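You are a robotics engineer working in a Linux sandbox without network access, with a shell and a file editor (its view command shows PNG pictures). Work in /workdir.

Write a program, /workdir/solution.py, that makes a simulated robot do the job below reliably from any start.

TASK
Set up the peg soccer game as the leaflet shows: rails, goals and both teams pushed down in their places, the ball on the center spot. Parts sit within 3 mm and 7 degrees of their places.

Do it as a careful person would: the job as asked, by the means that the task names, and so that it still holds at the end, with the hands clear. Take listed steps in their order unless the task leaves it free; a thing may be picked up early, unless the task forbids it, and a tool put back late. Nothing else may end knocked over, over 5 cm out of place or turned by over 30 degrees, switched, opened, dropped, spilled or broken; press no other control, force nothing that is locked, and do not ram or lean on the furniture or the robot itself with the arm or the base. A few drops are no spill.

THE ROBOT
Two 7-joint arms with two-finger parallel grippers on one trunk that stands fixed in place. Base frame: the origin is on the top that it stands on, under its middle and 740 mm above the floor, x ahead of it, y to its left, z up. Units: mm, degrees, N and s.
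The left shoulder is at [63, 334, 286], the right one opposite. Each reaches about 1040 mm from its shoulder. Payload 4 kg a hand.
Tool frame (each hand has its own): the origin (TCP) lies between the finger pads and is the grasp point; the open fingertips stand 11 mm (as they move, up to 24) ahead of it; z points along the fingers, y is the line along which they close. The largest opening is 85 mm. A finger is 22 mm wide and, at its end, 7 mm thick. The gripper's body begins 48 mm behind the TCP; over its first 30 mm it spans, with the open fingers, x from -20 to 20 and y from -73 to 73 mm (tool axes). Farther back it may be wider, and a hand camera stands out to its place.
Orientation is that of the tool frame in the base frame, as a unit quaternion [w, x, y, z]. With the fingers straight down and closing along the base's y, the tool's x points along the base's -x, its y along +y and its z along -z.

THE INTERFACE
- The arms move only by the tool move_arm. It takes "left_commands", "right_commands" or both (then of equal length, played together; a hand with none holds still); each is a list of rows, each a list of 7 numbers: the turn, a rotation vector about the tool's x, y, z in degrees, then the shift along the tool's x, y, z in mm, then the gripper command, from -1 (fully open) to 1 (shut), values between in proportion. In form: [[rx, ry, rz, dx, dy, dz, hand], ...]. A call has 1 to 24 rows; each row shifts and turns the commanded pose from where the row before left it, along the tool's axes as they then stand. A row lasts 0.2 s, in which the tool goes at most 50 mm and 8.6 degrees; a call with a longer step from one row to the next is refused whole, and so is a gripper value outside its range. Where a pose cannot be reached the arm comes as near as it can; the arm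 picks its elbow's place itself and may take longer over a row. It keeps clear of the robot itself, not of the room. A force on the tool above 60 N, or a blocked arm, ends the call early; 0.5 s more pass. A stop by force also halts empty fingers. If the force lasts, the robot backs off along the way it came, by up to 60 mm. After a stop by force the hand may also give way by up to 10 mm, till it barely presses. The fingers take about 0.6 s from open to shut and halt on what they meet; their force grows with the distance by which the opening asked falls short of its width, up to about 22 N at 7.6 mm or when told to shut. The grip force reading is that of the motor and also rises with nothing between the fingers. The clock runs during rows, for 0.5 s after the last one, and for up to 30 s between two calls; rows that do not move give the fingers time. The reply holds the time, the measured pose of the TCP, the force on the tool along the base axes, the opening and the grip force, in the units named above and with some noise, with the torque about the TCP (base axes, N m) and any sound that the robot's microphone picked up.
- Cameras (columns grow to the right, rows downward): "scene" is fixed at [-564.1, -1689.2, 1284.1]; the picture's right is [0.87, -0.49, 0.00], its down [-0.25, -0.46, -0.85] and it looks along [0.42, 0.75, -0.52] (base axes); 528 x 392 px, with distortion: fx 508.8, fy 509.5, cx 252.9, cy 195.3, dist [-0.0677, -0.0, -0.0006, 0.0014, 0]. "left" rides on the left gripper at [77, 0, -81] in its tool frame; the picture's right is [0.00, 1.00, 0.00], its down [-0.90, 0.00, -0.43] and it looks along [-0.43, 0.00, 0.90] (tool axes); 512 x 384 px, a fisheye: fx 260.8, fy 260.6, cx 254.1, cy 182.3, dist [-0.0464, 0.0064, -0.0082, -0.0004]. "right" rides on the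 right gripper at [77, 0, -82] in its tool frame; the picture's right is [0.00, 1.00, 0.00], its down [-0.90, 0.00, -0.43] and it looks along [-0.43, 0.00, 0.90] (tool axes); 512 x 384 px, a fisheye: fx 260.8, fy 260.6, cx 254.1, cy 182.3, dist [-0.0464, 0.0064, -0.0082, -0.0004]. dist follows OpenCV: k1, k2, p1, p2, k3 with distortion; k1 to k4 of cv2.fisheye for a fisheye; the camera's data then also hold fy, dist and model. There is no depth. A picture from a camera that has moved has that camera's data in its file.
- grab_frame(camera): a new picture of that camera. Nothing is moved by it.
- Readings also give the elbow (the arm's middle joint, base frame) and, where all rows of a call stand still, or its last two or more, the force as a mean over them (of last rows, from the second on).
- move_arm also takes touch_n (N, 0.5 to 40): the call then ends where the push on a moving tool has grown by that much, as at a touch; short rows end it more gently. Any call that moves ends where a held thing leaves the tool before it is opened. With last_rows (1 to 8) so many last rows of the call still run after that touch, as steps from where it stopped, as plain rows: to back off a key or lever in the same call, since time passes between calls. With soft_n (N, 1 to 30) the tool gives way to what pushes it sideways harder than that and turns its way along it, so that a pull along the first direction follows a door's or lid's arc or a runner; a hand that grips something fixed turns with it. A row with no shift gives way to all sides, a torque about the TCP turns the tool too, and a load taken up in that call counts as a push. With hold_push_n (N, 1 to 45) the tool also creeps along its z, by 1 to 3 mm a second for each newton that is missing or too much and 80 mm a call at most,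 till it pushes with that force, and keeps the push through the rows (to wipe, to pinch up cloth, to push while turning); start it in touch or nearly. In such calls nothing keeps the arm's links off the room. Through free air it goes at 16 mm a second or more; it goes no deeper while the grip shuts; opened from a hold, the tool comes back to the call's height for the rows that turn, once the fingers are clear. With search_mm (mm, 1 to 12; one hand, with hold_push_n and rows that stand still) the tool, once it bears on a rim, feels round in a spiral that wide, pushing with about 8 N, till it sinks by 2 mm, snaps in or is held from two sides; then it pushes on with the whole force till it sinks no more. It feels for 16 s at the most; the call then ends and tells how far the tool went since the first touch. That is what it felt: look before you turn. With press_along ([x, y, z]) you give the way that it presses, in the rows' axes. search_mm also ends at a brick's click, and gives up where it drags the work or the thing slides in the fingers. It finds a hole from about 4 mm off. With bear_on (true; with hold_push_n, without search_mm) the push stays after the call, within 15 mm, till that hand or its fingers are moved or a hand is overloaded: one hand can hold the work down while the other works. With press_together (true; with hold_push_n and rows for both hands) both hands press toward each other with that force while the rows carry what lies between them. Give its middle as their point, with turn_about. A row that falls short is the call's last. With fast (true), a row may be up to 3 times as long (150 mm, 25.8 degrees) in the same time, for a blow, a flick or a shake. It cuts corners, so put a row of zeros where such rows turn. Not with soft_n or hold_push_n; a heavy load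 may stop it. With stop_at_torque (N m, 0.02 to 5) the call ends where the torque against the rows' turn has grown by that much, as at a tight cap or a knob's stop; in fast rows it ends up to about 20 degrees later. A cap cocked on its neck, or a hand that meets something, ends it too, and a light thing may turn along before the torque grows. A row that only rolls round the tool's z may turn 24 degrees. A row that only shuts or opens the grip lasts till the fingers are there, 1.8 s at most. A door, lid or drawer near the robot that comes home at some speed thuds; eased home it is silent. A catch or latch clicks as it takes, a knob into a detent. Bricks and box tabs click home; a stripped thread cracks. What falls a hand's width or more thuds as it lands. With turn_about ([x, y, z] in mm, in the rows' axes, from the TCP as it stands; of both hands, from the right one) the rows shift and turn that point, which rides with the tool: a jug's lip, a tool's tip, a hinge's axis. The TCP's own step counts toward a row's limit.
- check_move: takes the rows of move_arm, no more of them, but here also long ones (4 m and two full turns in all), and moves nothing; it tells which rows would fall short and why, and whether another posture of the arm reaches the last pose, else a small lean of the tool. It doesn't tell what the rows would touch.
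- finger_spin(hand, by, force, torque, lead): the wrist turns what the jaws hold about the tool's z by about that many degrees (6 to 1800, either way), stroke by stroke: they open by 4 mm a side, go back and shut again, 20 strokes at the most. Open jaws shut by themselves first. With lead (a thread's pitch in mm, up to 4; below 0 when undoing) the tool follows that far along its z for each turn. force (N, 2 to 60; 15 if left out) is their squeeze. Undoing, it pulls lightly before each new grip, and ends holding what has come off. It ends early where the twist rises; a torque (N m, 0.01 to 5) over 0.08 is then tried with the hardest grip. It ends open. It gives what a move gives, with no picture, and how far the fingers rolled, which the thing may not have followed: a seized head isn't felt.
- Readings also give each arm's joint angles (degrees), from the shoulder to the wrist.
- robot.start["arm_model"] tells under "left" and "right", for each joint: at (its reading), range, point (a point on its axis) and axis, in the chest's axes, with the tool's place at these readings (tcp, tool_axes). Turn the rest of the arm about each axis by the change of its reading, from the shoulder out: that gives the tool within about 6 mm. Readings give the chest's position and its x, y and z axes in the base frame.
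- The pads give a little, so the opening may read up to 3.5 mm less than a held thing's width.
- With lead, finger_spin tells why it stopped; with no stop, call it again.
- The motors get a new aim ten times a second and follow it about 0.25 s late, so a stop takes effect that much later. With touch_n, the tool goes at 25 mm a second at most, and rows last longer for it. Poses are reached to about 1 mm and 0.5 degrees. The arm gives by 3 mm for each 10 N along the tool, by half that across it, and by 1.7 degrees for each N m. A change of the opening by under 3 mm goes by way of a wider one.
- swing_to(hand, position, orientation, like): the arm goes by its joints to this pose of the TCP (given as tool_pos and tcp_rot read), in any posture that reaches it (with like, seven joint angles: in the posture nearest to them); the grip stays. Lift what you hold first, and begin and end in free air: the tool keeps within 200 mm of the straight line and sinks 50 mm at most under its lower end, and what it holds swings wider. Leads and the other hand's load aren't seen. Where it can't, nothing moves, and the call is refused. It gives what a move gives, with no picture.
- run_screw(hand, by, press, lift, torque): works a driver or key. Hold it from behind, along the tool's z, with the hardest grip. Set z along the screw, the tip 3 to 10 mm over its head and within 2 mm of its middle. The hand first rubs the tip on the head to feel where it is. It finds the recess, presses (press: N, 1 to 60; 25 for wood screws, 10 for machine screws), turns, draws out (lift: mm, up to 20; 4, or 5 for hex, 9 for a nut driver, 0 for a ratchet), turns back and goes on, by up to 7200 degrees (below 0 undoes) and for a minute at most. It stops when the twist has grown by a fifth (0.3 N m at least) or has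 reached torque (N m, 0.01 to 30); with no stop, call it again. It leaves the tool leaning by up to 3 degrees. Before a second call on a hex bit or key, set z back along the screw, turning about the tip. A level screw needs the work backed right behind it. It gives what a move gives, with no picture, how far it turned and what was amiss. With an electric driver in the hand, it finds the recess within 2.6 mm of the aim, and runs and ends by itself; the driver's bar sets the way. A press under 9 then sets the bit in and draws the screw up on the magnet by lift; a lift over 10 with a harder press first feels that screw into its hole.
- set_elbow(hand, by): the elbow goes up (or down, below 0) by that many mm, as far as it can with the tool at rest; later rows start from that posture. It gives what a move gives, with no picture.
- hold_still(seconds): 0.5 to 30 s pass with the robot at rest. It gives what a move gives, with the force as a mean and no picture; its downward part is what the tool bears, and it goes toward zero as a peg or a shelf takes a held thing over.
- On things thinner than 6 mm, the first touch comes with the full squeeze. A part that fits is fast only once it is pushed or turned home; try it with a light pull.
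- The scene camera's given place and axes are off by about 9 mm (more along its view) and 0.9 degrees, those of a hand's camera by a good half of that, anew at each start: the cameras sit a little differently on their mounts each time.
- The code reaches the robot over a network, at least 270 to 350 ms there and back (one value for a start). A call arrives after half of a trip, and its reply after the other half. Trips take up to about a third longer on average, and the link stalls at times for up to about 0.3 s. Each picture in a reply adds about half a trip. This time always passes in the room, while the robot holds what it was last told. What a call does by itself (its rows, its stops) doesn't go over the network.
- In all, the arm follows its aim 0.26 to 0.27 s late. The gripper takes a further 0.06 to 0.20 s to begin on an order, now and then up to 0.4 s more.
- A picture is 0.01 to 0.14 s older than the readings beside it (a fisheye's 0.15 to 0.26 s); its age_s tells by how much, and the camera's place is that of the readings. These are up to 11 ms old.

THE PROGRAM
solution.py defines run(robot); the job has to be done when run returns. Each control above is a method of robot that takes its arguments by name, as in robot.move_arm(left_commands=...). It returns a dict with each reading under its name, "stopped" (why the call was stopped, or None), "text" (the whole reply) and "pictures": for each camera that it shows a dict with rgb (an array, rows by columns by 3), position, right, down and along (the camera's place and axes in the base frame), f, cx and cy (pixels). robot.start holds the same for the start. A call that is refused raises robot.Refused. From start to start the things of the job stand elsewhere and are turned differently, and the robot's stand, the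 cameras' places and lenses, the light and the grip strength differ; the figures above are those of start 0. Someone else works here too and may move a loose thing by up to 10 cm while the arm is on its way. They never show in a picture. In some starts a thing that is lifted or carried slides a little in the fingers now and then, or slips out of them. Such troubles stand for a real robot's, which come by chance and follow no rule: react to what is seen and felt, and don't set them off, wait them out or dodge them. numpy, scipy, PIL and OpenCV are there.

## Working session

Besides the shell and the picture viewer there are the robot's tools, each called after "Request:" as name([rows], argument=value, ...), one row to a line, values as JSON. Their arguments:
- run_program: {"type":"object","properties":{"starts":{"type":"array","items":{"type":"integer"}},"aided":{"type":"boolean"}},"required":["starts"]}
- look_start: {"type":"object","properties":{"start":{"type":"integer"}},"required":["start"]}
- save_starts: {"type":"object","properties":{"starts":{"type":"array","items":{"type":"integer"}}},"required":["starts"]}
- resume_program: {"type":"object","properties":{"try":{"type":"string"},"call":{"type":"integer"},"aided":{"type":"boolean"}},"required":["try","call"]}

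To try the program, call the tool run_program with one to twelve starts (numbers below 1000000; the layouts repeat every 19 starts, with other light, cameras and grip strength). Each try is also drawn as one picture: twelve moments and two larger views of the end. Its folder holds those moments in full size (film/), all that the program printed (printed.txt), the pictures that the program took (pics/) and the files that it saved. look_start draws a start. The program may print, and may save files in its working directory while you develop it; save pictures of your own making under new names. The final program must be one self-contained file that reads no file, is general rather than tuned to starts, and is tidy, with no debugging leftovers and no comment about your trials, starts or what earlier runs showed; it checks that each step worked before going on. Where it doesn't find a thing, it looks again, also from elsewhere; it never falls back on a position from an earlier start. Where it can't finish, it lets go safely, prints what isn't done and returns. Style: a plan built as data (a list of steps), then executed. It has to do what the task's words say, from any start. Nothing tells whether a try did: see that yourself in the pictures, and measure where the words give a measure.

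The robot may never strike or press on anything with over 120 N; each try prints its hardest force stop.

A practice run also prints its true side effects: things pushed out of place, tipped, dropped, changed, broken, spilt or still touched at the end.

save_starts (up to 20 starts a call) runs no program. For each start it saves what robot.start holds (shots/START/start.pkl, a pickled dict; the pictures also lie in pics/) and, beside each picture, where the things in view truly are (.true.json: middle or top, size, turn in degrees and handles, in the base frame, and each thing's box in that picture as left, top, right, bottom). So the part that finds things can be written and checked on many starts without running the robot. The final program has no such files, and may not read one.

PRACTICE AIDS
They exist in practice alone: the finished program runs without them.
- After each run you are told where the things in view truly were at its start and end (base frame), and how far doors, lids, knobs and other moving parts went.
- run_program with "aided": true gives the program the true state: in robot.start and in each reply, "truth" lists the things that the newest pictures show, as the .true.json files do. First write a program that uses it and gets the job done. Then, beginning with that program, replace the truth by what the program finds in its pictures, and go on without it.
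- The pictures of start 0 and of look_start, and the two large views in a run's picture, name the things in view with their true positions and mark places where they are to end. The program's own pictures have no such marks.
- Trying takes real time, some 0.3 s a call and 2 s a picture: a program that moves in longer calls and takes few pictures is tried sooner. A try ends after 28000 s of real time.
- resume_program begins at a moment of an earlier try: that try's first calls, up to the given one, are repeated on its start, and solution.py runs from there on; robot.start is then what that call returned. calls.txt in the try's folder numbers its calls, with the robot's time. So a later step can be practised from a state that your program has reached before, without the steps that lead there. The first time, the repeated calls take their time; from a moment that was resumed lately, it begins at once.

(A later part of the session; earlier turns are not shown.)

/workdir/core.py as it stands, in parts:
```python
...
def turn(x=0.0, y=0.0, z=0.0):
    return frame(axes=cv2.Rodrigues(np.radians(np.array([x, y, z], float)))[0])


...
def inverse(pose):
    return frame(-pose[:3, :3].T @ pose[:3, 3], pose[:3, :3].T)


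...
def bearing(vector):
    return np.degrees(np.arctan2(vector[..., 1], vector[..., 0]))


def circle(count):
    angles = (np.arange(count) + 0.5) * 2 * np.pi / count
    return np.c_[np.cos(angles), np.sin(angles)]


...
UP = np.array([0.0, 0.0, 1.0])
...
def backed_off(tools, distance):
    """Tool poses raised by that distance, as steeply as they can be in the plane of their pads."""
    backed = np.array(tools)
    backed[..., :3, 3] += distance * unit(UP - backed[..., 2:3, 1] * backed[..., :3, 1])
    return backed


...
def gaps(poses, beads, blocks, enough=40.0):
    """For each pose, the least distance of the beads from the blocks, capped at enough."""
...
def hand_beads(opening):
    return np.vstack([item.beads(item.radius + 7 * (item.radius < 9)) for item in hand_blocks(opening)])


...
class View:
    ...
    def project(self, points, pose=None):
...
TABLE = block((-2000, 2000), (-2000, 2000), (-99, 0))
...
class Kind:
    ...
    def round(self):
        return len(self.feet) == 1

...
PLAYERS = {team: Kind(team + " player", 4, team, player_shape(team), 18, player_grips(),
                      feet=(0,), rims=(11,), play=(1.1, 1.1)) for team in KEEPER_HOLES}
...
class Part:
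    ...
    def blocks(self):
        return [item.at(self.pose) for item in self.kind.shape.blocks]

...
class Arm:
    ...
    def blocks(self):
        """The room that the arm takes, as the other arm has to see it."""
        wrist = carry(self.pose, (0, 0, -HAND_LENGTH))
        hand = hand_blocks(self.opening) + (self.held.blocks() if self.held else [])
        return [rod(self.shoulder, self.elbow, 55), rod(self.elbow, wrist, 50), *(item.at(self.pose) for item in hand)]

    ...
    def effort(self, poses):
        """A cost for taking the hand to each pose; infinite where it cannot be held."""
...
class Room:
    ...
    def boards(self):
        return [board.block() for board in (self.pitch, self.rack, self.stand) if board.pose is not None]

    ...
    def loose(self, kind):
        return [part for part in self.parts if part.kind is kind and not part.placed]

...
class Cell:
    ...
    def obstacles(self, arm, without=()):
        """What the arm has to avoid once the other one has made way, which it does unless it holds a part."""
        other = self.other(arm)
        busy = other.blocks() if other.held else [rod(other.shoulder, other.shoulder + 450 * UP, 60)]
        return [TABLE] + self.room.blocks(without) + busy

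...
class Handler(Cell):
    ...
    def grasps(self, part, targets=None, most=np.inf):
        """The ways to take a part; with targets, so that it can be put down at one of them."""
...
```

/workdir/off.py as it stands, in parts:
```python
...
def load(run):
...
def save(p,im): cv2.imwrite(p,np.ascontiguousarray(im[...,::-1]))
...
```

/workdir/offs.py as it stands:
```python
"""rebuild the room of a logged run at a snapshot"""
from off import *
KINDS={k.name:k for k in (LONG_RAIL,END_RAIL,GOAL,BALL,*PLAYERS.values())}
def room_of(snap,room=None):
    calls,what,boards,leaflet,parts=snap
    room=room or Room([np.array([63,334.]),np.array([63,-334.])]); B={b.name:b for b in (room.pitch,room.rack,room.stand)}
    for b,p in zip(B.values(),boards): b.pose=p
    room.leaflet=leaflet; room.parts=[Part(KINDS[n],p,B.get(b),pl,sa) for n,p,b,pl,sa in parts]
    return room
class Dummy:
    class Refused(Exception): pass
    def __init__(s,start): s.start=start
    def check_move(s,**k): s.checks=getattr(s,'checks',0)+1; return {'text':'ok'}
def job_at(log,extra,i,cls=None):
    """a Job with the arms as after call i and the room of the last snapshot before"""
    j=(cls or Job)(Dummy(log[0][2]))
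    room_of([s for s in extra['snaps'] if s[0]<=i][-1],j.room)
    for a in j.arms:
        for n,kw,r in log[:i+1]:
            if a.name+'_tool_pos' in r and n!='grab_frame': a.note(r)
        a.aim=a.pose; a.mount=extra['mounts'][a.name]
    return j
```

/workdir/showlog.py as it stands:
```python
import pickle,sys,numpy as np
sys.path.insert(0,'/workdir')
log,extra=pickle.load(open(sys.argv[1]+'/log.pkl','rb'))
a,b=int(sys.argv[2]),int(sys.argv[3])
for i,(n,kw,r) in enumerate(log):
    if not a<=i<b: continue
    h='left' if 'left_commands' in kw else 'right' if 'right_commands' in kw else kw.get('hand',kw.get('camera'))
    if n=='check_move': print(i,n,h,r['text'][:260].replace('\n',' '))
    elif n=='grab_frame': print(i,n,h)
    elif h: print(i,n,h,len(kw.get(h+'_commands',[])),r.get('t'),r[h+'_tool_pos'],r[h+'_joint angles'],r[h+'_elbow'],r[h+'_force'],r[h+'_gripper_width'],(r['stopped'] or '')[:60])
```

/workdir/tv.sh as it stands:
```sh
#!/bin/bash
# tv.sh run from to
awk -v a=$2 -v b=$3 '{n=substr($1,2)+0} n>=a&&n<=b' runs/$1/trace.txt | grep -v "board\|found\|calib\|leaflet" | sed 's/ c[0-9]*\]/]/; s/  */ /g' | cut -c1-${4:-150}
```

```bash
cd /workdir && grep -n "INJECT\|STOP\|trouble\|SOUND\|look for\|drag\|come in\|no way" runs/027_start3/trace.txt | cut -c1-190 | head -50
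```

```text
52:[180 t416 c109] INJECT drop long rail row 3 of 7 
53:[182 t421 c109] look for long rail [365.8  302.68  64.61]
58:[207 t494 c174] trouble: the long rail slipped out of the fingers
167:[586 t1299 c307] come in left (339.67 -4.63)
172:[602 t1333 c308] STOP stopped in row 12 (left hand): the held thing left the tool; the commanded pose is now the measured one
173:[603 t1335 c308] look for blue player [ 276.12 -208.27  125.  ]
179:[614 t1357 c314] trouble: the blue player slipped out of the fingers
218:[694 t1527 c338] INJECT drop blue player row 4 of 12 
219:[696 t1532 c338] look for blue player [ 272.26 -134.72  125.  ]
222:[706 t1550 c345] trouble: the blue player slipped out of the fingers
240:[742 t1643 c363] look for blue player [ 242.73 -160.57   12.45]
244:[752 t1661 c371] trouble: the blue player is not between the fingers
280:[846 t1901 c419] drag blue player [119.76   7.54   0.  ]
281:[848 t1911 c419]   dragged [0.1 0.  0.1]
282:[849 t1913 c419] look for blue player [ 454.58 -168.55    9.  ]
286:[864 t1971 c451] drag blue player [119.83   6.32   0.  ]
287:[866 t1980 c451]   dragged [-0.1  0.6  0.2]
288:[867 t1982 c451] look for blue player [ 459.2  -167.59    9.  ]
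292:[931 t2144 c525] drag blue player [-49.98  -1.29   0.  ]
293:[932 t2148 c525]   dragged [-0.2 -0.2  0.7]
294:[933 t2150 c525] look for blue player [ 298.83 -177.46    9.  ]
298:[949 t2202 c549] drag blue player [119.72   8.17   0.  ]
299:[950 t2204 c549] STOP stopped in row 9 (left hand): the force on the tool passed its limit at 60 N (the readings are from after the stop); the commanded pose is now the mea
300:[950 t2204 c549]   dragged [ 1.5 -0.3  1.5]
301:[951 t2206 c549] look for blue player [ 461.61 -168.94    9.  ]
304:[963 t2231 c595] look for blue player [ 340.89 -176.23   -2.42]
307:[974 t2283 c598] trouble: no blue player can be taken to its place
324:[999 t2367 c630] drag blue player [119.51  10.83   0.  ]
325:[1001 t2376 c630]   dragged [-0.2 -0.2 -0.4]
326:[1002 t2378 c630] look for blue player [ 465.54 -166.52    9.  ]
330:[1018 t2439 c660] drag blue player [119.77   7.44   0.  ]
331:[1019 t2441 c660] STOP stopped in row 8 (right hand): the force on the tool passed its limit at 60 N (the readings are from after the stop); the commanded pose is now the me
332:[1019 t2441 c660]   dragged [0.  0.2 0. ]
333:[1020 t2443 c660] look for blue player [ 466.05 -166.56    9.  ]
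336:[1029 t2459 c685] look for blue player [ 349.16 -173.81    9.  ]
339:[1040 t2505 c688] trouble: no blue player can be taken to its place
355:[1063 t2557 c713] look for blue player [ 350.19 -175.42    9.  ]
358:[1077 t2608 c716] trouble: no blue player can be taken to its place
374:[1102 t2674 c741] look for blue player [ 349.99 -175.86    9.  ]
377:[1113 t2712 c747] trouble: no blue player can be taken to its place
394:[1142 t2798 c774] drag blue player [119.35  12.48   0.  ]
395:[1144 t2807 c774]   dragged [-1.   0.3  0. ]
396:[1145 t2809 c774] look for blue player [ 469.81 -162.99    9.  ]
399:[1155 t2830 c797] look for blue player [ 353.51 -172.26    9.  ]
402:[1165 t2870 c800] trouble: no blue player can be taken to its place
418:[1184 t2917 c824] look for blue player [ 351.6  -174.58    9.  ]
421:[1194 t2949 c827] trouble: no blue player can be taken to its place
437:[1218 t3009 c854] look for blue player [ 350.52 -175.14    9.  ]
440:[1232 t3061 c858] trouble: no blue player can be taken to its place
456:[1251 t3111 c879] look for blue player [ 351.81 -174.82    9.  ]
```

```bash
cd /workdir && grep -n "STOP" runs/027_start14/trace.txt | cut -c1-150; ./tv.sh 027_start14 195 420 170 | head -50; grep -c INJECT runs/027_start*/trace.txt; grep -c "left the tool" runs/027_start*/trace.txt
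```

```text
66:[227 t495 c71] STOP stopped in row 7 (left hand): the held thing left the tool; the commanded pose is now the measured one
[200 t435] shown 0.95 370 [-0.04 0.06 0.34] [ 0.01 0.27 -0.3 ]
[206 t446] own view 0.82 50 0.66 [ 0.01 -0.25 -0.01]
[209 t455] touch 6.97 [ 1.26 -0.17] -0.04 [-1.2 0.2 -0.7] [-0.02 0.05 -0.03]
[210 t457] push 0.64 [0.7 0.1 0. ] [-0. 0.11 -0.01]
[214 t462] in place end rail 1 0.54 109 [0.22 0. 0. ]
[214 t462] === step goal at the red end
[220 t483] pick goal left [ 289.05 -211.06 82.45] (-0.02 [-0. 0.]) 0.00 10
[225 t491] closed 10.30 [-0.12 -0.15 0.13] [ 0.39 0.23 -0.25]
[227 t495] STOP stopped in row 7 (left hand): the held thing left the tool; the commanded pose is now the measured one
[228 t497] look for goal [ 291.04 -210.93 96.46]
[249 t547] fallen goal [ 147.99 -211.68 49.41] [-0.47 0.7 -0.54] [ 0.46 -0.33 -0.82] 0.27 121
[261 t584] fallen goal [514.41 43.4 51.97] [ 0.02 1. -0.05] [ 0.26 -0.05 -0.97] 0.42 149
[278 t644] fallen goal [481.26 81.28 51.81] [ 0.07 0.99 -0.13] [0.01 0.13 0.99] 0.24 91
[296 t700] fallen goal [522.91 158.99 45.54] [ 0.11 -0.97 -0.19] [ 0.11 0.21 -0.97] 0.31 166
[310 t743] fallen goal [254.06 178.44 42.51] [ 0.74 0.22 -0.64] [ 0.67 -0.33 0.66] 0.35 62
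[326 t792] fallen goal [ 505.83 -153.33 9.42] [ 1. -0.04 0.05] [-0.03 -1. -0.02] 0.36 197
[341 t837] fallen goal [ 505.19 -154.3 10.75] [ 1. -0.02 0.09] [-0.02 -1. -0.04] 0.25 166
[341 t837] trouble: the goal slipped out of the fingers
[359 t888] in place long rail 4 0.86 386 [ 0.17 -0.24 0. ]
[359 t888] in place long rail 4 0.82 340 [ 0.18 -0. 0.98]
[359 t888] in place end rail 4 0.74 349 [0.62 0.11 2.22]
[359 t888] in place end rail 4 0.75 335 [ 0.84 -0.09 0. ]
[366 t911] === step goal at the red end
[369 t923] pick goal left [ 290.09 -258.68 82.45] (-0.05 [-0. 0.]) 0.00 10
[374 t930] closed 10.00 [0.03 0.11 0.12] [ 0.38 -0.16 -0.25]
[380 t942] own view 0.98 58 0.43 [-0.2 -0.01 -0.31]
[382 t948] touch 0.26 [0.73 0.63] -0.13 [0. 0.5 0.1] [-0.02 0.07 -0.02]
[383 t950] push 0.26 [-0.6 -0.6 0.9] [-0.02 0.01 -0. ]
[387 t955] in place goal 1 0.98 105 [0.71 0.65 0. ]
[387 t955] === step goal at the blue end
[400 t978] fallen goal [503.37 45.72 49.68] [ 0.01 -1. -0.02] [-0.6 -0.02 0.8 ] 0.49 233
[413 t1023] fallen goal [527.9 82.35 46.05] [-0.01 -1. 0.01] [ 0.01 -0.01 -1. ] 0.27 118
runs/027_start1/trace.txt:2
runs/027_start11/trace.txt:0
runs/027_start14/trace.txt:0
runs/027_start18/trace.txt:2
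runs/027_start3/trace.txt:2
runs/027_start5/trace.txt:1
runs/027_start7/trace.txt:1
runs/027_start9/trace.txt:1
runs/027_start1/trace.txt:1
runs/027_start11/trace.txt:0
runs/027_start14/trace.txt:1
runs/027_start18/trace.txt:0
runs/027_start3/trace.txt:1
runs/027_start5/trace.txt:0
runs/027_start7/trace.txt:0
runs/027_start9/trace.txt:0
```

```bash
cd /workdir && cat off.py mont.py; ls runs/027_start7 runs/027_start7/pics | head -30; sed -n 1,200p src/b_view.py | sed -n 125,200p
```

```text
"""offline helpers: load the views of a logged run"""
import pickle,glob,re,cv2,numpy as np,importlib,core
from core import *
np.set_printoptions(precision=2,suppress=True,linewidth=200)
def load(run):
    log,extra=pickle.load(open(run+'/log.pkl','rb'))
    start=log[0][2]; gains={h:white_balance(start['pictures'][h]['rgb']) for h in ('left','right')}
    last={}; views=[]; truths=[]
    for i,(n,kw,r) in enumerate(log):
        for h in gains:
            if h+'_tool_pos' in r: last[h]=r
        if n=='grab_frame':
            for p in r['pictures'].values():
                if p['rgb'].ndim<3: p['rgb']=cv2.imdecode(p['rgb'],1)
            h=kw['camera']; q=last[h]; w,x,y,z=q[h+'_tcp_rot']
            pose=frame(q[h+'_tool_pos'],Rotation.from_quat([x,y,z,w]).as_matrix())
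            v=View(r["pictures"][h],gains[h],pose,extra["mounts"][h],q[h+"_gripper_width"],h); v.hand=h; v.index=i; v.truth=r.get('truth'); v.raw=r['pictures'][h]['rgb']
            views.append(v)
    return views,extra,log
def truth_of(start):
    out={}
    import json
    for f in glob.glob(f'shots/{start%19}/pics/*.true.json'):
        for t in json.load(open(f))['things']: out[(t['name'],tuple(t['centre']))]=t
    return list(out.values())
def ortho(view,pose,xs,ys,z,step=0.5):
    X,Y=np.meshgrid(np.arange(*xs,step),np.arange(*ys,step)[::-1])
    P=carry(pose,np.stack([X,Y,np.full(X.shape,z)],-1)); uv=view.project(P).astype(np.float32)
    return cv2.remap(view.rgb,uv[...,0],uv[...,1],cv2.INTER_CUBIC).clip(0,255).astype(np.uint8)
def save(p,im): cv2.imwrite(p,np.ascontiguousarray(im[...,::-1]))
def draw(v,shape,pose,blocks=(),held=False,reach=2.5,im=None,scale=1):
    im=v.raw.copy() if im is None else im
    if im.shape[1]==512 and scale!=1: im=cv2.resize(im,None,fx=scale,fy=scale,interpolation=cv2.INTER_CUBIC)
    pts=shape.outline(carry(inverse(pose),v.eye),max(2.0,shape.size.max()/50)/norm(v.eye-pose[:3,3]))[0]
    for p in v.project(carry(pose,pts)): cv2.circle(im,tuple(map(int,(p+.5)*scale)),1,(255,0,255),-1)
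    m=shape.matcher(blocks,held)(v,pose,reach)
    for p,e in zip(m.pixels,m.misses(pose)): cv2.circle(im,tuple(map(int,(p+.5)*scale)),1,(0,255,0) if abs(e)<1 else (255,255,0),-1)
    return im
def at(views,i): return min(views,key=lambda v:abs(v.index-i))
def true_pose(t):
    """pose of a player/ball from a truth entry (upright only)"""
    return t
def tool_at(log,i,h):
    for n,kw,r in log[i::-1]:
        if h+'_tool_pos' in r:
            w,x,y,z=r[h+'_tcp_rot']; return frame(r[h+'_tool_pos'],Rotation.from_quat([x,y,z,w]).as_matrix())
def crop(im,c,s=100,k=3):
    im=np.pad(im,((s*k,s*k),(s*k,s*k),(0,0))); x,y=(np.array(c)*k).astype(int)+s*k
    return im[y-s*k//2:y+s*k//2,x-s*k//2:x+s*k//2]
import cv2,numpy as np,sys
def mont(paths,out,cols=3,scale=1):
    ims=[cv2.imread(p) for p in paths]
    h=max(i.shape[0] for i in ims); w=max(i.shape[1] for i in ims)
    rows=(len(ims)+cols-1)//cols
    M=np.zeros((rows*h,cols*w,3),np.uint8)
    for k,i in enumerate(ims):
        r,c=divmod(k,cols); M[r*h:r*h+i.shape[0],c*w:c*w+i.shape[1]]=i
    if scale!=1: M=cv2.resize(M,None,fx=scale,fy=scale,interpolation=cv2.INTER_CUBIC)
    cv2.imwrite(out,M)
if __name__=='__main__':
    mont(sys.argv[4:],sys.argv[1],int(sys.argv[2]),float(sys.argv[3]))
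runs/027_start7:
calls.txt
film
film.png
log.pkl
pics
printed.txt
solution.py
trace.txt

runs/027_start7/pics:
000_left.json
000_left.png
000_right.json
000_right.png
000_scene.json
000_scene.png
008_left.json
008_left.png
012_left.json
012_left.png
016_left.json
016_left.png
020_left.json
020_left.png
024_left.json
024_left.png
034_right.json
034_right.png
037_right.json

def mean_score(views, colour, points, weights=None):
    """The colour's score at these points, averaged over the views that show them."""
    total, count = np.zeros(points.shape[:-1]), np.zeros(points.shape[:-1])
    for view, weight in zip(views, weights or [1.0] * len(views)):
        pixels = view.project(points)
        weight = weight * view.sample(view.clear, pixels)
        total += weight * view.score(colour, points, pixels)
        count += weight
    return total / (count + 0.3)


def table_grid(centre, reach, step):
    xs = np.arange(-reach, reach + step / 2, step)
    return np.stack(np.meshgrid(centre[0] + xs, centre[1] + xs, [0.0], indexing="ij"), -1)[:, :, 0]


def search(views, marks, centre, reach, yaws, step=5.0):
    """Slides a pattern of marks (x, y, z, colour, weight) over the table; gives the best score and pose."""
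    margin = int(max(np.hypot(mark[0], mark[1]) for mark in marks) / step) + 2
    grid = table_grid(centre, round(reach / step) * step + margin * step, step)
    maps = {key: mean_score(views, key[1], grid + key[0] * UP).astype(np.float32)
            for key in {mark[2:4] for mark in marks}}
    size = len(grid) - 2 * margin
    best, best_yaw = np.full((size, size), -np.inf), np.zeros((size, size))
    for yaw in yaws:
        offsets = np.round(carry(turn(z=yaw), [mark[:3] for mark in marks]) / step).astype(int) + margin
        total = np.zeros((size, size), np.float32)
        for (i, j, _), mark in zip(offsets, marks):
            total += mark[4] * maps[mark[2:4]][i:i + size, j:j + size]
        best_yaw[total > best] = yaw
        best = np.maximum(best, total)
    i, j = np.unravel_index(ndimage.uniform_filter(best, 3).argmax(), best.shape)
    return best[i, j] / sum(abs(mark[4]) for mark in marks), flat(*grid[i + margin, j + margin, :2], best_yaw[i, j])


def marks_on(xs, ys, z, colour, weight):
    """Marks on a grid, which share the given weight."""
    return [(x, y, z, colour, weight / (len(xs) * len(ys))) for x in xs for y in ys]


def profiles(view, points, tangents, outward, reach):
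    """Colours along short lines across a curve: (pixels, normals, offsets, colours, fully seen)."""
    pixels = view.project(points)
    along = view.project(points + 0.2 * tangents) - pixels
    normals = unit(np.stack([along[:, 1], -along[:, 0]], 1))
    normals *= np.where(np.sum((view.project(points + 0.2 * outward) - pixels) * normals, 1) < 0, -1, 1)[:, None]
    offsets = np.arange(-round(2 * reach) - 8, round(2 * reach) + 9) / 2
    lines = pixels[:, None] + offsets[None, :, None] * normals[:, None]
    seen = view.sees(lines[:, [4, len(offsets) // 2, -5]]).all(1)
    return pixels, normals, offsets[8:-8], view.sample(view.rgb, lines), seen


def beside(values, pixels):
    """The values that many pixels further out along each profile."""
    start = 8 + round(2 * pixels)
    return values[:, start:values.shape[1] - 16 + start]


def peak_offsets(strength, offsets, preference):
    """Where each row's best peak is, its column, and whether it is a true peak."""
    inner = strength[:, 1:-1]
    is_peak = (inner >= strength[:, :-2]) & (inner > strength[:, 2:])
    column = np.where(is_peak, inner * preference[:, 1:-1], -1).argmax(1)
    rows = np.arange(len(column))
    before, top, after = (strength[rows, column + k] for k in range(3))
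    fine = np.clip(0.5 * (before - after) / np.minimum(before - 2 * top + after, -1e-6), -1, 1)
    return offsets[column + 1] + fine / 2, column + 1, is_peak[rows, column]


@dataclass
class Matches:
    """Model points, the pixels where their edges were found, and the edges' normals."""
    view: View
    points: np.ndarray
    pixels: np.ndarray
```

```bash
cd /workdir && cat > t24.py <<'EOF'
from off import *
import sys
run,a,b=sys.argv[1],int(sys.argv[2]),int(sys.argv[3]); pt=np.array(eval(sys.argv[4]),float)
views,extra,log=load('runs/'+run); ims=[]
for v in views:
    if a<=v.index<=b:
        im=v.raw.copy(); p=v.project(pt); cv2.circle(im,tuple(map(int,p)),30,(255,0,255),1); cv2.putText(im,str(v.index),(5,20),0,0.7,(255,255,0),2); ims.append(im)
while len(ims)%2: ims.append(0*ims[0])
save('v/m.png',np.vstack([np.hstack(ims[k:k+2]) for k in range(0,len(ims),2)]))
EOF
python3 t24.py 027_start14 228 249 "(119,-200,36)" && cp v/m.png v/m14.png && python3 t24.py 027_start7 244 260 "(347,-166,30)"; python3 showlog.py runs/027_start14 225 229 | cut -c1-260
```

```text
225 move_arm left 2 490.7 [290.6, -211.1, 82.7] [60.5, 50.7, -12.6, 71.5, 11.2, 59.1, -74.0] [225.8, 50.3, 555.6] [-0.2, -0.1, 0.1] 10.3 
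226 move_arm left 7 492.9 [291.8, -211.1, 96.7] [60.3, 49.8, -12.7, 70.6, 11.0, 60.9, -73.7] [226.0, 54.6, 561.1] [-0.3, 0.3, -0.3] 10.3 
227 move_arm left 7 495.4 [290.8, -210.7, 143.6] [60.4, 46.6, -13.0, 67.7, 10.1, 66.9, -73.1] [215.4, 68.9, 574.6] [-0.1, 0.6, -0.4] 0.0 stopped in row 7 (left hand): the held thing left the tool; 
228 move_arm left 2 497.1 [290.8, -210.7, 143.5] [60.4, 46.6, -13.0, 67.7, 10.1, 66.9, -73.1] [215.4, 68.9, 574.6] [-0.3, 1.2, 0.3] 26.2 
```

View /workdir/v/m14.png

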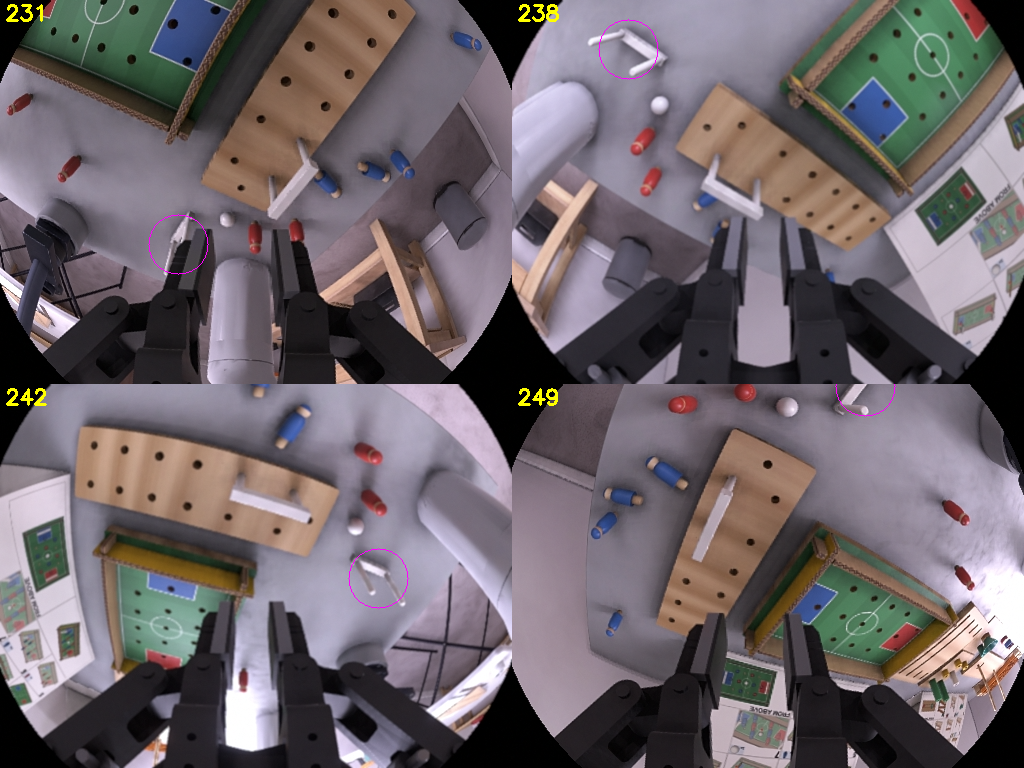

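View /workdir/v/m.png

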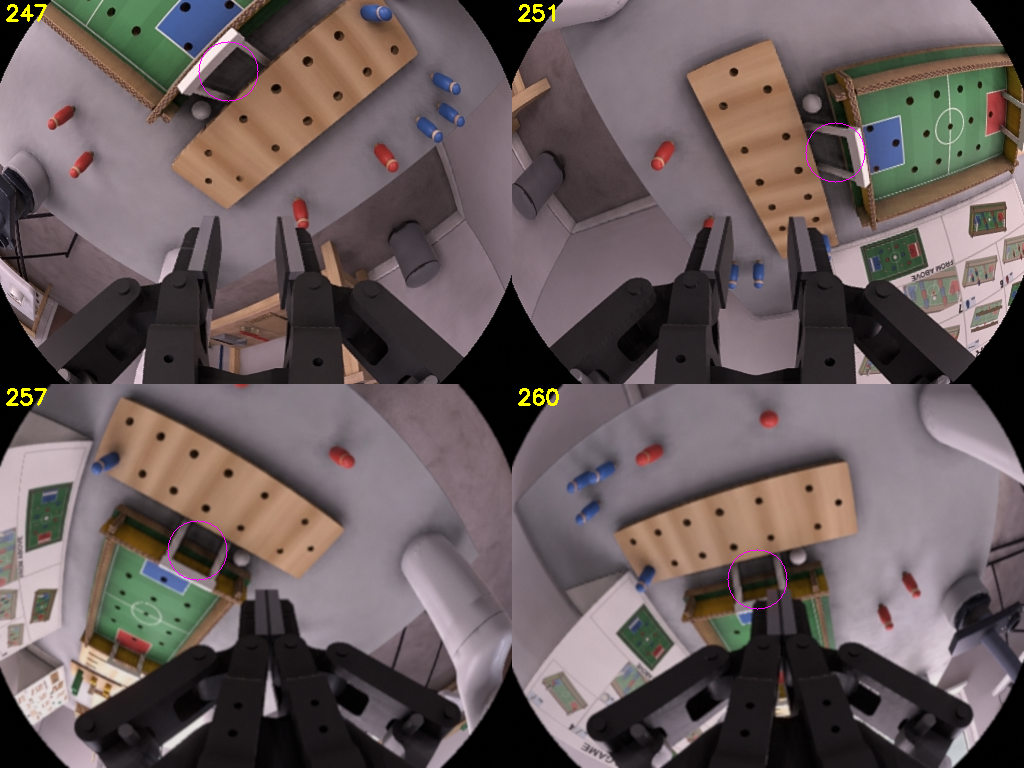

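```bash
cd /workdir && ./tv.sh 027_start3 694 965 150 | grep -v "in place\|own view\|touch\|push" | head -50; python3 showlog.py runs/027_start3 844 849 | cut -c1-200;  python3 showlog.py runs/027_start3 947 951 | cut -c1-200; python3 showlog.py runs/027_start3 1016 1020 | cut -c1-200; python3 t24.py 027_start3 849 858 "(345,-175,9)"
```

```text
[694 t1527] INJECT drop blue player row 4 of 12 
[696 t1532] look for blue player [ 272.26 -134.72 125. ]
[706 t1550] trouble: the blue player slipped out of the fingers
[730 t1610] === step blue player at (48, -20)
[736 t1634] pick blue player left [ 240.98 -176.28 29.74] (-93.04 [23.17 -1.23]) 2.17 18
[738 t1635] refit blue player [ 243.77 -142.02 -7.34] [1.2 4.31 0. ] 0.56 23
[741 t1640] refit blue player [ 239.18 -141.28 -7.34] [-4.58 0.74 0. ] 0.26 10
[742 t1643] look for blue player [ 242.73 -160.57 12.45]
[752 t1661] trouble: the blue player is not between the fingers
[772 t1716] === step blue player at (48, -20)
[776 t1736] pick blue player left [ 237.6 -178.21 28.91] (-104.57 [30.97 -8.05]) 5.83 18
[778 t1738] refit blue player [ 245.87 -141.85 9. ] [-1.21 -0.12 0. ] 0.47 19
[781 t1743] refit blue player [ 246.55 -133.44 9. ] [0.68 8.41 0. ] 0.57 16
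[783 t1747] closed 17.30 [ 0.56 -0.98 1.61] [-1.39 -0.68 -0.42]
[798 t1777] shown 0.48 44 [ 4.96 -0.02 5.77] [ -0.03 -19.27 0.02]
[805 t1799] lowered -1.12 [-0.1 -0.1 1. ]
[811 t1812] pick blue player left [ 134.63 -166.56 40.27] (12.36 [-0. 0.]) 0.00 18
[813 t1814] refit blue player [ 136.51 -166.94 0. ] [ 1.87 -0.39 0. ] 0.79 44
[816 t1819] refit blue player [ 136.26 -167.06 0. ] [-0.24 -0.11 0. ] 0.70 43
[818 t1822] closed 17.60 [-0.04 -0.07 -0.15] [-0.02 1.37 -0.03]
[837 t1856] === step blue player at (0, 40)
[846 t1901] finger on right [-0.53 0.66 -0.9 ] [0.8 0. 0.6]
[846 t1901] drag blue player [119.76 7.54 0. ]
[848 t1911] dragged [0.1 0. 0.1]
[849 t1913] look for blue player [ 454.58 -168.55 9. ]
[864 t1971] finger on right [ 0.22 0.3 -1. ] [ 0.7 0.2 -0.5]
[864 t1971] drag blue player [119.83 6.32 0. ]
[866 t1980] dragged [-0.1 0.6 0.2]
[867 t1982] look for blue player [ 459.2 -167.59 9. ]
[931 t2144] finger on left [ 0.16 0.2 -1. ] [-0.5 0.1 0.2]
[931 t2144] drag blue player [-49.98 -1.29 0. ]
[932 t2148] dragged [-0.2 -0.2 0.7]
[933 t2150] look for blue player [ 298.83 -177.46 9. ]
[949 t2202] finger on left [-0.1 -2.03 -0.9 ] [ 0. 0.7 -0.5]
[949 t2202] drag blue player [119.72 8.17 0. ]
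[950 t2204] STOP stopped in row 9 (left hand): the force on the tool passed its limit at 60 N (the readings are from after the stop); the commanded po
[950 t2204] dragged [ 1.5 -0.3 1.5]
[951 t2206] look for blue player [ 461.61 -168.94 9. ]
[963 t2231] look for blue player [ 340.89 -176.23 -2.42]
844 move_arm right 2 1895.3 [336.4, -175.5, 89.8] [16.9, 24.0, -15.7, 127.4, 13.0, 30.1, -132.7] [224.0, -284.7, 671.0] [-0.1, 0.0, 0.0] 0.0 
845 move_arm right 7 1897.5 [336.0, -174.9, 57.0] [18.7, 29.1, -13.9, 129.2, 17.4, 23.6, -136.9] [253.6, -270.1, 654.2] [0.4, 0.5, -0.4] 0.0 
846 move_arm right 21 1901.3 [335.9, -175.1, 41.6] [20.4, 31.4, -11.7, 129.9, 18.4, 20.3, -137.8] [267.0, -259.8, 646.5] [0.8, 0.0, 0.6] 0.0 stopped in row 15 (right hand): the force on the tool chang
847 move_arm right 19 1906.1 [406.8, -170.7, 40.2] [15.2, 36.0, -13.0, 118.0, 16.8, 27.9, -130.8] [299.0, -271.3, 627.7] [-0.7, -0.7, -0.5] 0.0 
848 move_arm right 18 1910.6 [472.8, -168.5, 39.6] [10.9, 41.0, -15.4, 106.0, 17.8, 35.5, -127.4] [332.7, -282.3, 603.1] [0.1, 0.0, 0.1] 0.0 
947 move_arm left 2 2195.6 [343.6, -175.8, 90.8] [39.0, 57.0, -46.5, 72.6, 41.4, 67.2, 2.4] [338.0, 114.3, 518.6] [0.3, -0.7, 1.0] 0.0 
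948 move_arm left 7 2197.8 [343.9, -177.8, 55.5] [39.8, 59.8, -44.7, 73.6, 42.8, 63.6, 1.5] [338.9, 103.8, 503.1] [0.4, -0.4, 0.1] 0.0 
949 move_arm left 20 2201.7 [343.4, -178.8, 41.6] [40.1, 60.8, -43.8, 74.0, 43.3, 62.0, 1.0] [343.4, 99.0, 493.8] [0.0, 0.7, -0.5] 0.0 stopped in row 15 (left hand): the force on the tool changed
950 move_arm left 19 2204.3 [368.1, -175.1, 40.8] [38.6, 61.7, -43.7, 71.5, 43.1, 63.1, 4.2] [351.3, 106.6, 490.6] [1.5, -0.3, 1.5] 0.0 stopped in row 9 (left hand): the force on the tool passed i
1016 move_arm right 2 2432.2 [347.4, -184.0, 91.9] [-14.8, 26.9, -29.5, 132.6, -18.9, 20.6, -84.3] [240.3, -384.8, 660.7] [-0.2, 1.1, -0.4] 0.0 
1017 move_arm right 7 2434.4 [348.7, -184.4, 58.8] [-14.6, 33.4, -29.5, 134.3, -19.0, 12.6, -81.9] [279.1, -394.5, 640.1] [-0.6, -0.3, -0.4] 0.0 
1018 move_arm right 21 2438.9 [348.8, -184.2, 40.7] [-14.1, 37.0, -29.2, 135.0, -18.9, 8.5, -80.9] [300.6, -399.9, 625.4] [-0.4, 0.2, -0.2] 0.0 stopped in row 18 (right hand): the force on the tool ch
1019 move_arm right 19 2441.4 [369.6, -182.5, 39.6] [-12.8, 37.7, -27.2, 131.2, -18.6, 11.5, -81.0] [308.0, -392.4, 621.2] [0.0, 0.2, 0.0] 0.0 stopped in row 8 (right hand): the force on the tool pass
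```

View /workdir/v/m.png

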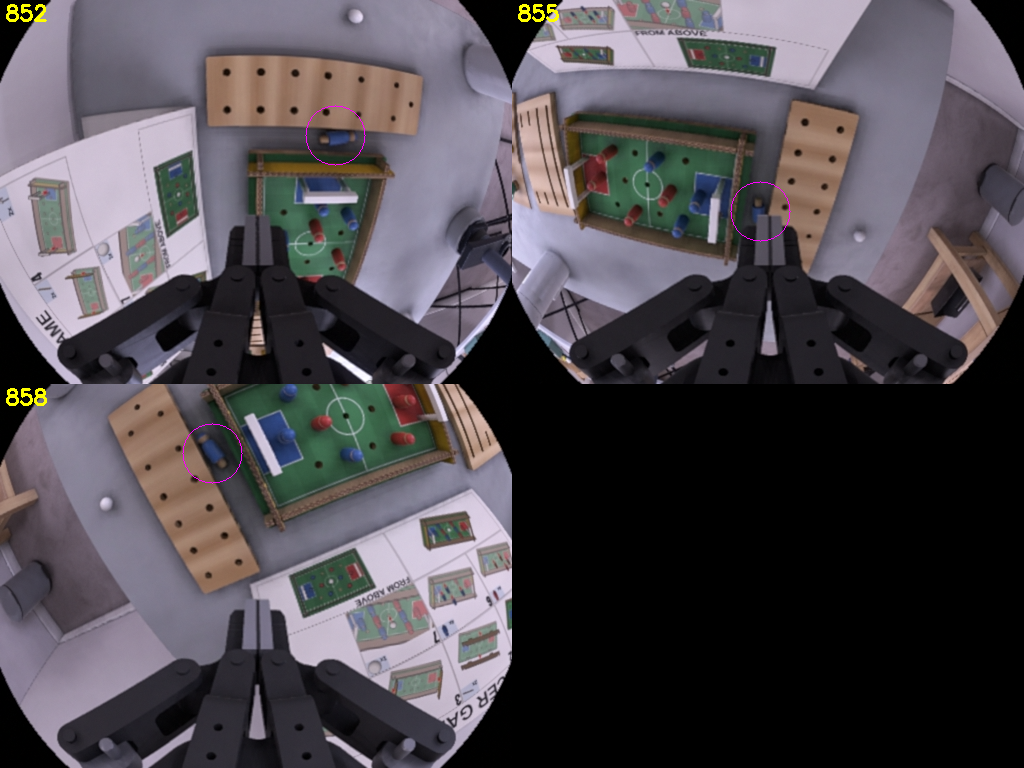

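```bash
cd /workdir && cat > t25.py <<'EOF'
from offs import *
views,extra,log=load('runs/027_start3')
for call in (838,870,1080):
    j=job_at(log,extra,call); L,R=j.arms; j.active=L
    P=j.room.loose(PLAYERS['blue'])[0]
    print(call,P.middle,P.pose[:3,2],'pitch',j.room.pitch.pose[:2,3],bearing(j.room.pitch.pose[:3,0]),'stand',j.room.stand.pose[:2,3],bearing(j.room.stand.pose[:3,0]), len(j.grasps(P)))
    pose=P.pose@turn(z=bearing(UP@P.pose[:3,:3])); kind=P.kind
    poses=np.array([pose@s for s in kind.spins]+[pose@turn(z=90),pose@turn(z=-90)])
    for g in kind.grips[-6:]:
        tools=poses@inverse(g.pose); k=np.argmin(tools[:,2,2]); t=tools[k:k+1]
        if t[0,2,2]>-0.99: continue
        b=hand_beads(66)
        print('  ',t[0,:3,3],t[0,:3,0],'eff',[a.effort(t) for a in j.arms],'table',gaps(t,b,[TABLE]),gaps(t,hand_beads(54),[TABLE]),'boards',[gaps(t,b,[x])[0].round(1) for x in j.room.boards()],'parts',gaps(t,b,[i for p in j.room.parts if p is not P for i in p.blocks()]),'up',[gaps(backed_off(t,h),b,j.obstacles(L,[P])) for h in (16,32,48)])
EOF
python3 t25.py
```

```text
838 [ 334.82 -176.09    9.  ] [-0.98 -0.2   0.  ] pitch [363.94  -3.23] -0.18452110572295585 stand [ 364.92 -234.47] 0.3283841566354619 0
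   [ 334.96 -176.07   23.44] [-0.2   0.98  0.  ] eff [array([inf]), array([0.57])] table [5.78] [3.] boards [np.float64(4.1), np.float64(40.0), np.float64(-5.0)] parts [10.88] up [array([5.78]), array([17.07]), array([17.69])]
   [ 334.96 -176.07   23.44] [ 0.2  -0.98 -0.  ] eff [array([0.33]), array([0.13])] table [5.78] [3.] boards [np.float64(4.1), np.float64(40.0), np.float64(-5.0)] parts [10.88] up [array([5.78]), array([17.07]), array([17.69])]
   [ 336.17 -181.94   23.44] [-0.2   0.98  0.  ] eff [array([inf]), array([0.59])] table [5.78] [3.] boards [np.float64(9.9), np.float64(40.0), np.float64(-7.8)] parts [16.64] up [array([5.78]), array([21.78]), array([23.41])]
   [ 333.76 -170.19   23.44] [ 0.2  -0.98 -0.  ] eff [array([0.33]), array([0.12])] table [5.78] [3.] boards [np.float64(-1.8), np.float64(40.0), np.float64(0.9)] parts [5.23] up [array([3.78]), array([11.19]), array([12.1])]
   [ 333.76 -170.19   23.44] [-0.2   0.98  0.  ] eff [array([2.26]), array([0.55])] table [5.78] [3.] boards [np.float64(-1.8), np.float64(40.0), np.float64(0.9)] parts [5.23] up [array([3.78]), array([11.19]), array([12.1])]
   [ 336.17 -181.94   23.44] [ 0.2  -0.98 -0.  ] eff [array([0.33]), array([0.14])] table [5.78] [3.] boards [np.float64(9.9), np.float64(40.0), np.float64(-7.8)] parts [16.64] up [array([5.78]), array([21.78]), array([23.41])]
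870 [ 339.37 -173.91    9.  ] [-0.98 -0.19  0.  ] pitch [363.94  -3.23] -0.18452110572295585 stand [ 364.92 -234.47] 0.3283841566354619 0
   [ 339.51 -173.89   23.44] [-0.19  0.98  0.  ] eff [array([2.16]), array([0.04])] table [5.78] [3.] boards [np.float64(2.2), np.float64(40.0), np.float64(-2.4)] parts [9.28] up [array([4.78]), array([15.25]), array([15.93])]
   [ 339.51 -173.89   23.44] [ 0.19 -0.98 -0.  ] eff [array([0.33]), array([0.6])] table [5.78] [3.] boards [np.float64(2.2), np.float64(40.0), np.float64(-2.4)] parts [9.28] up [array([4.78]), array([15.25]), array([15.93])]
   [ 340.65 -179.78   23.44] [-0.19  0.98  0.  ] eff [array([2.18]), array([0.05])] table [5.78] [3.] boards [np.float64(8.1), np.float64(40.0), np.float64(-7.8)] parts [15.04] up [array([5.78]), array([21.13]), array([21.64])]
   [ 338.36 -168.     23.44] [ 0.19 -0.98 -0.  ] eff [array([0.33]), array([0.59])] table [5.78] [3.] boards [np.float64(-3.6), np.float64(40.0), np.float64(3.5)] parts [3.69] up [array([3.78]), array([9.36]), array([10.41])]
   [ 338.36 -168.     23.44] [-0.19  0.98  0.  ] eff [array([2.14]), array([0.02])] table [5.78] [3.] boards [np.float64(-3.6), np.float64(40.0), np.float64(3.5)] parts [3.69] up [array([3.78]), array([9.36]), array([10.41])]
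   [ 340.65 -179.78   23.44] [ 0.19 -0.98 -0.  ] eff [array([0.33]), array([0.6])] table [5.78] [3.] boards [np.float64(8.1), np.float64(40.0), np.float64(-7.8)] parts [15.04] up [array([5.78]), array([21.13]), array([21.64])]
1080 [ 350.19 -175.42    9.  ] [-0.97 -0.23  0.  ] pitch [364.2   -2.47] -1.5469732272718355 stand [ 364.92 -234.47] 0.3283841566354619 0
   [ 350.33 -175.38   23.44] [-0.23  0.97  0.  ] eff [array([inf]), array([0.01])] table [5.78] [3.] boards [np.float64(2.4), np.float64(40.0), np.float64(-5.5)] parts [8.35] up [array([4.87]), array([15.41]), array([16.09])]
   [ 350.33 -175.38   23.44] [ 0.23 -0.97 -0.  ] eff [array([0.1]), array([0.61])] table [5.78] [3.] boards [np.float64(2.4), np.float64(40.0), np.float64(-5.5)] parts [8.35] up [array([4.87]), array([15.41]), array([16.09])]
   [ 351.72 -181.22   23.44] [-0.23  0.97  0.  ] eff [array([inf]), array([0.01])] table [5.78] [3.] boards [np.float64(8.2), np.float64(40.0), np.float64(-7.8)] parts [14.] up [array([5.78]), array([21.21]), array([21.72])]
   [ 348.95 -169.55   23.44] [ 0.23 -0.97 -0.  ] eff [array([0.1]), array([0.61])] table [5.78] [3.] boards [np.float64(-3.4), np.float64(40.0), np.float64(0.4)] parts [2.89] up [array([3.78]), array([9.61]), array([10.64])]
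   [ 348.95 -169.55   23.44] [-0.23  0.97  0.  ] eff [array([inf]), array([0.01])] table [5.78] [3.] boards [np.float64(-3.4), np.float64(40.0), np.float64(0.4)] parts [2.89] up [array([3.78]), array([9.61]), array([10.64])]
   [ 351.72 -181.22   23.44] [ 0.23 -0.97 -0.  ] eff [array([0.1]), array([0.61])] table [5.78] [3.] boards [np.float64(8.2), np.float64(40.0), np.float64(-7.8)] parts [14.] up [array([5.78]), array([21.21]), array([21.72])]
```

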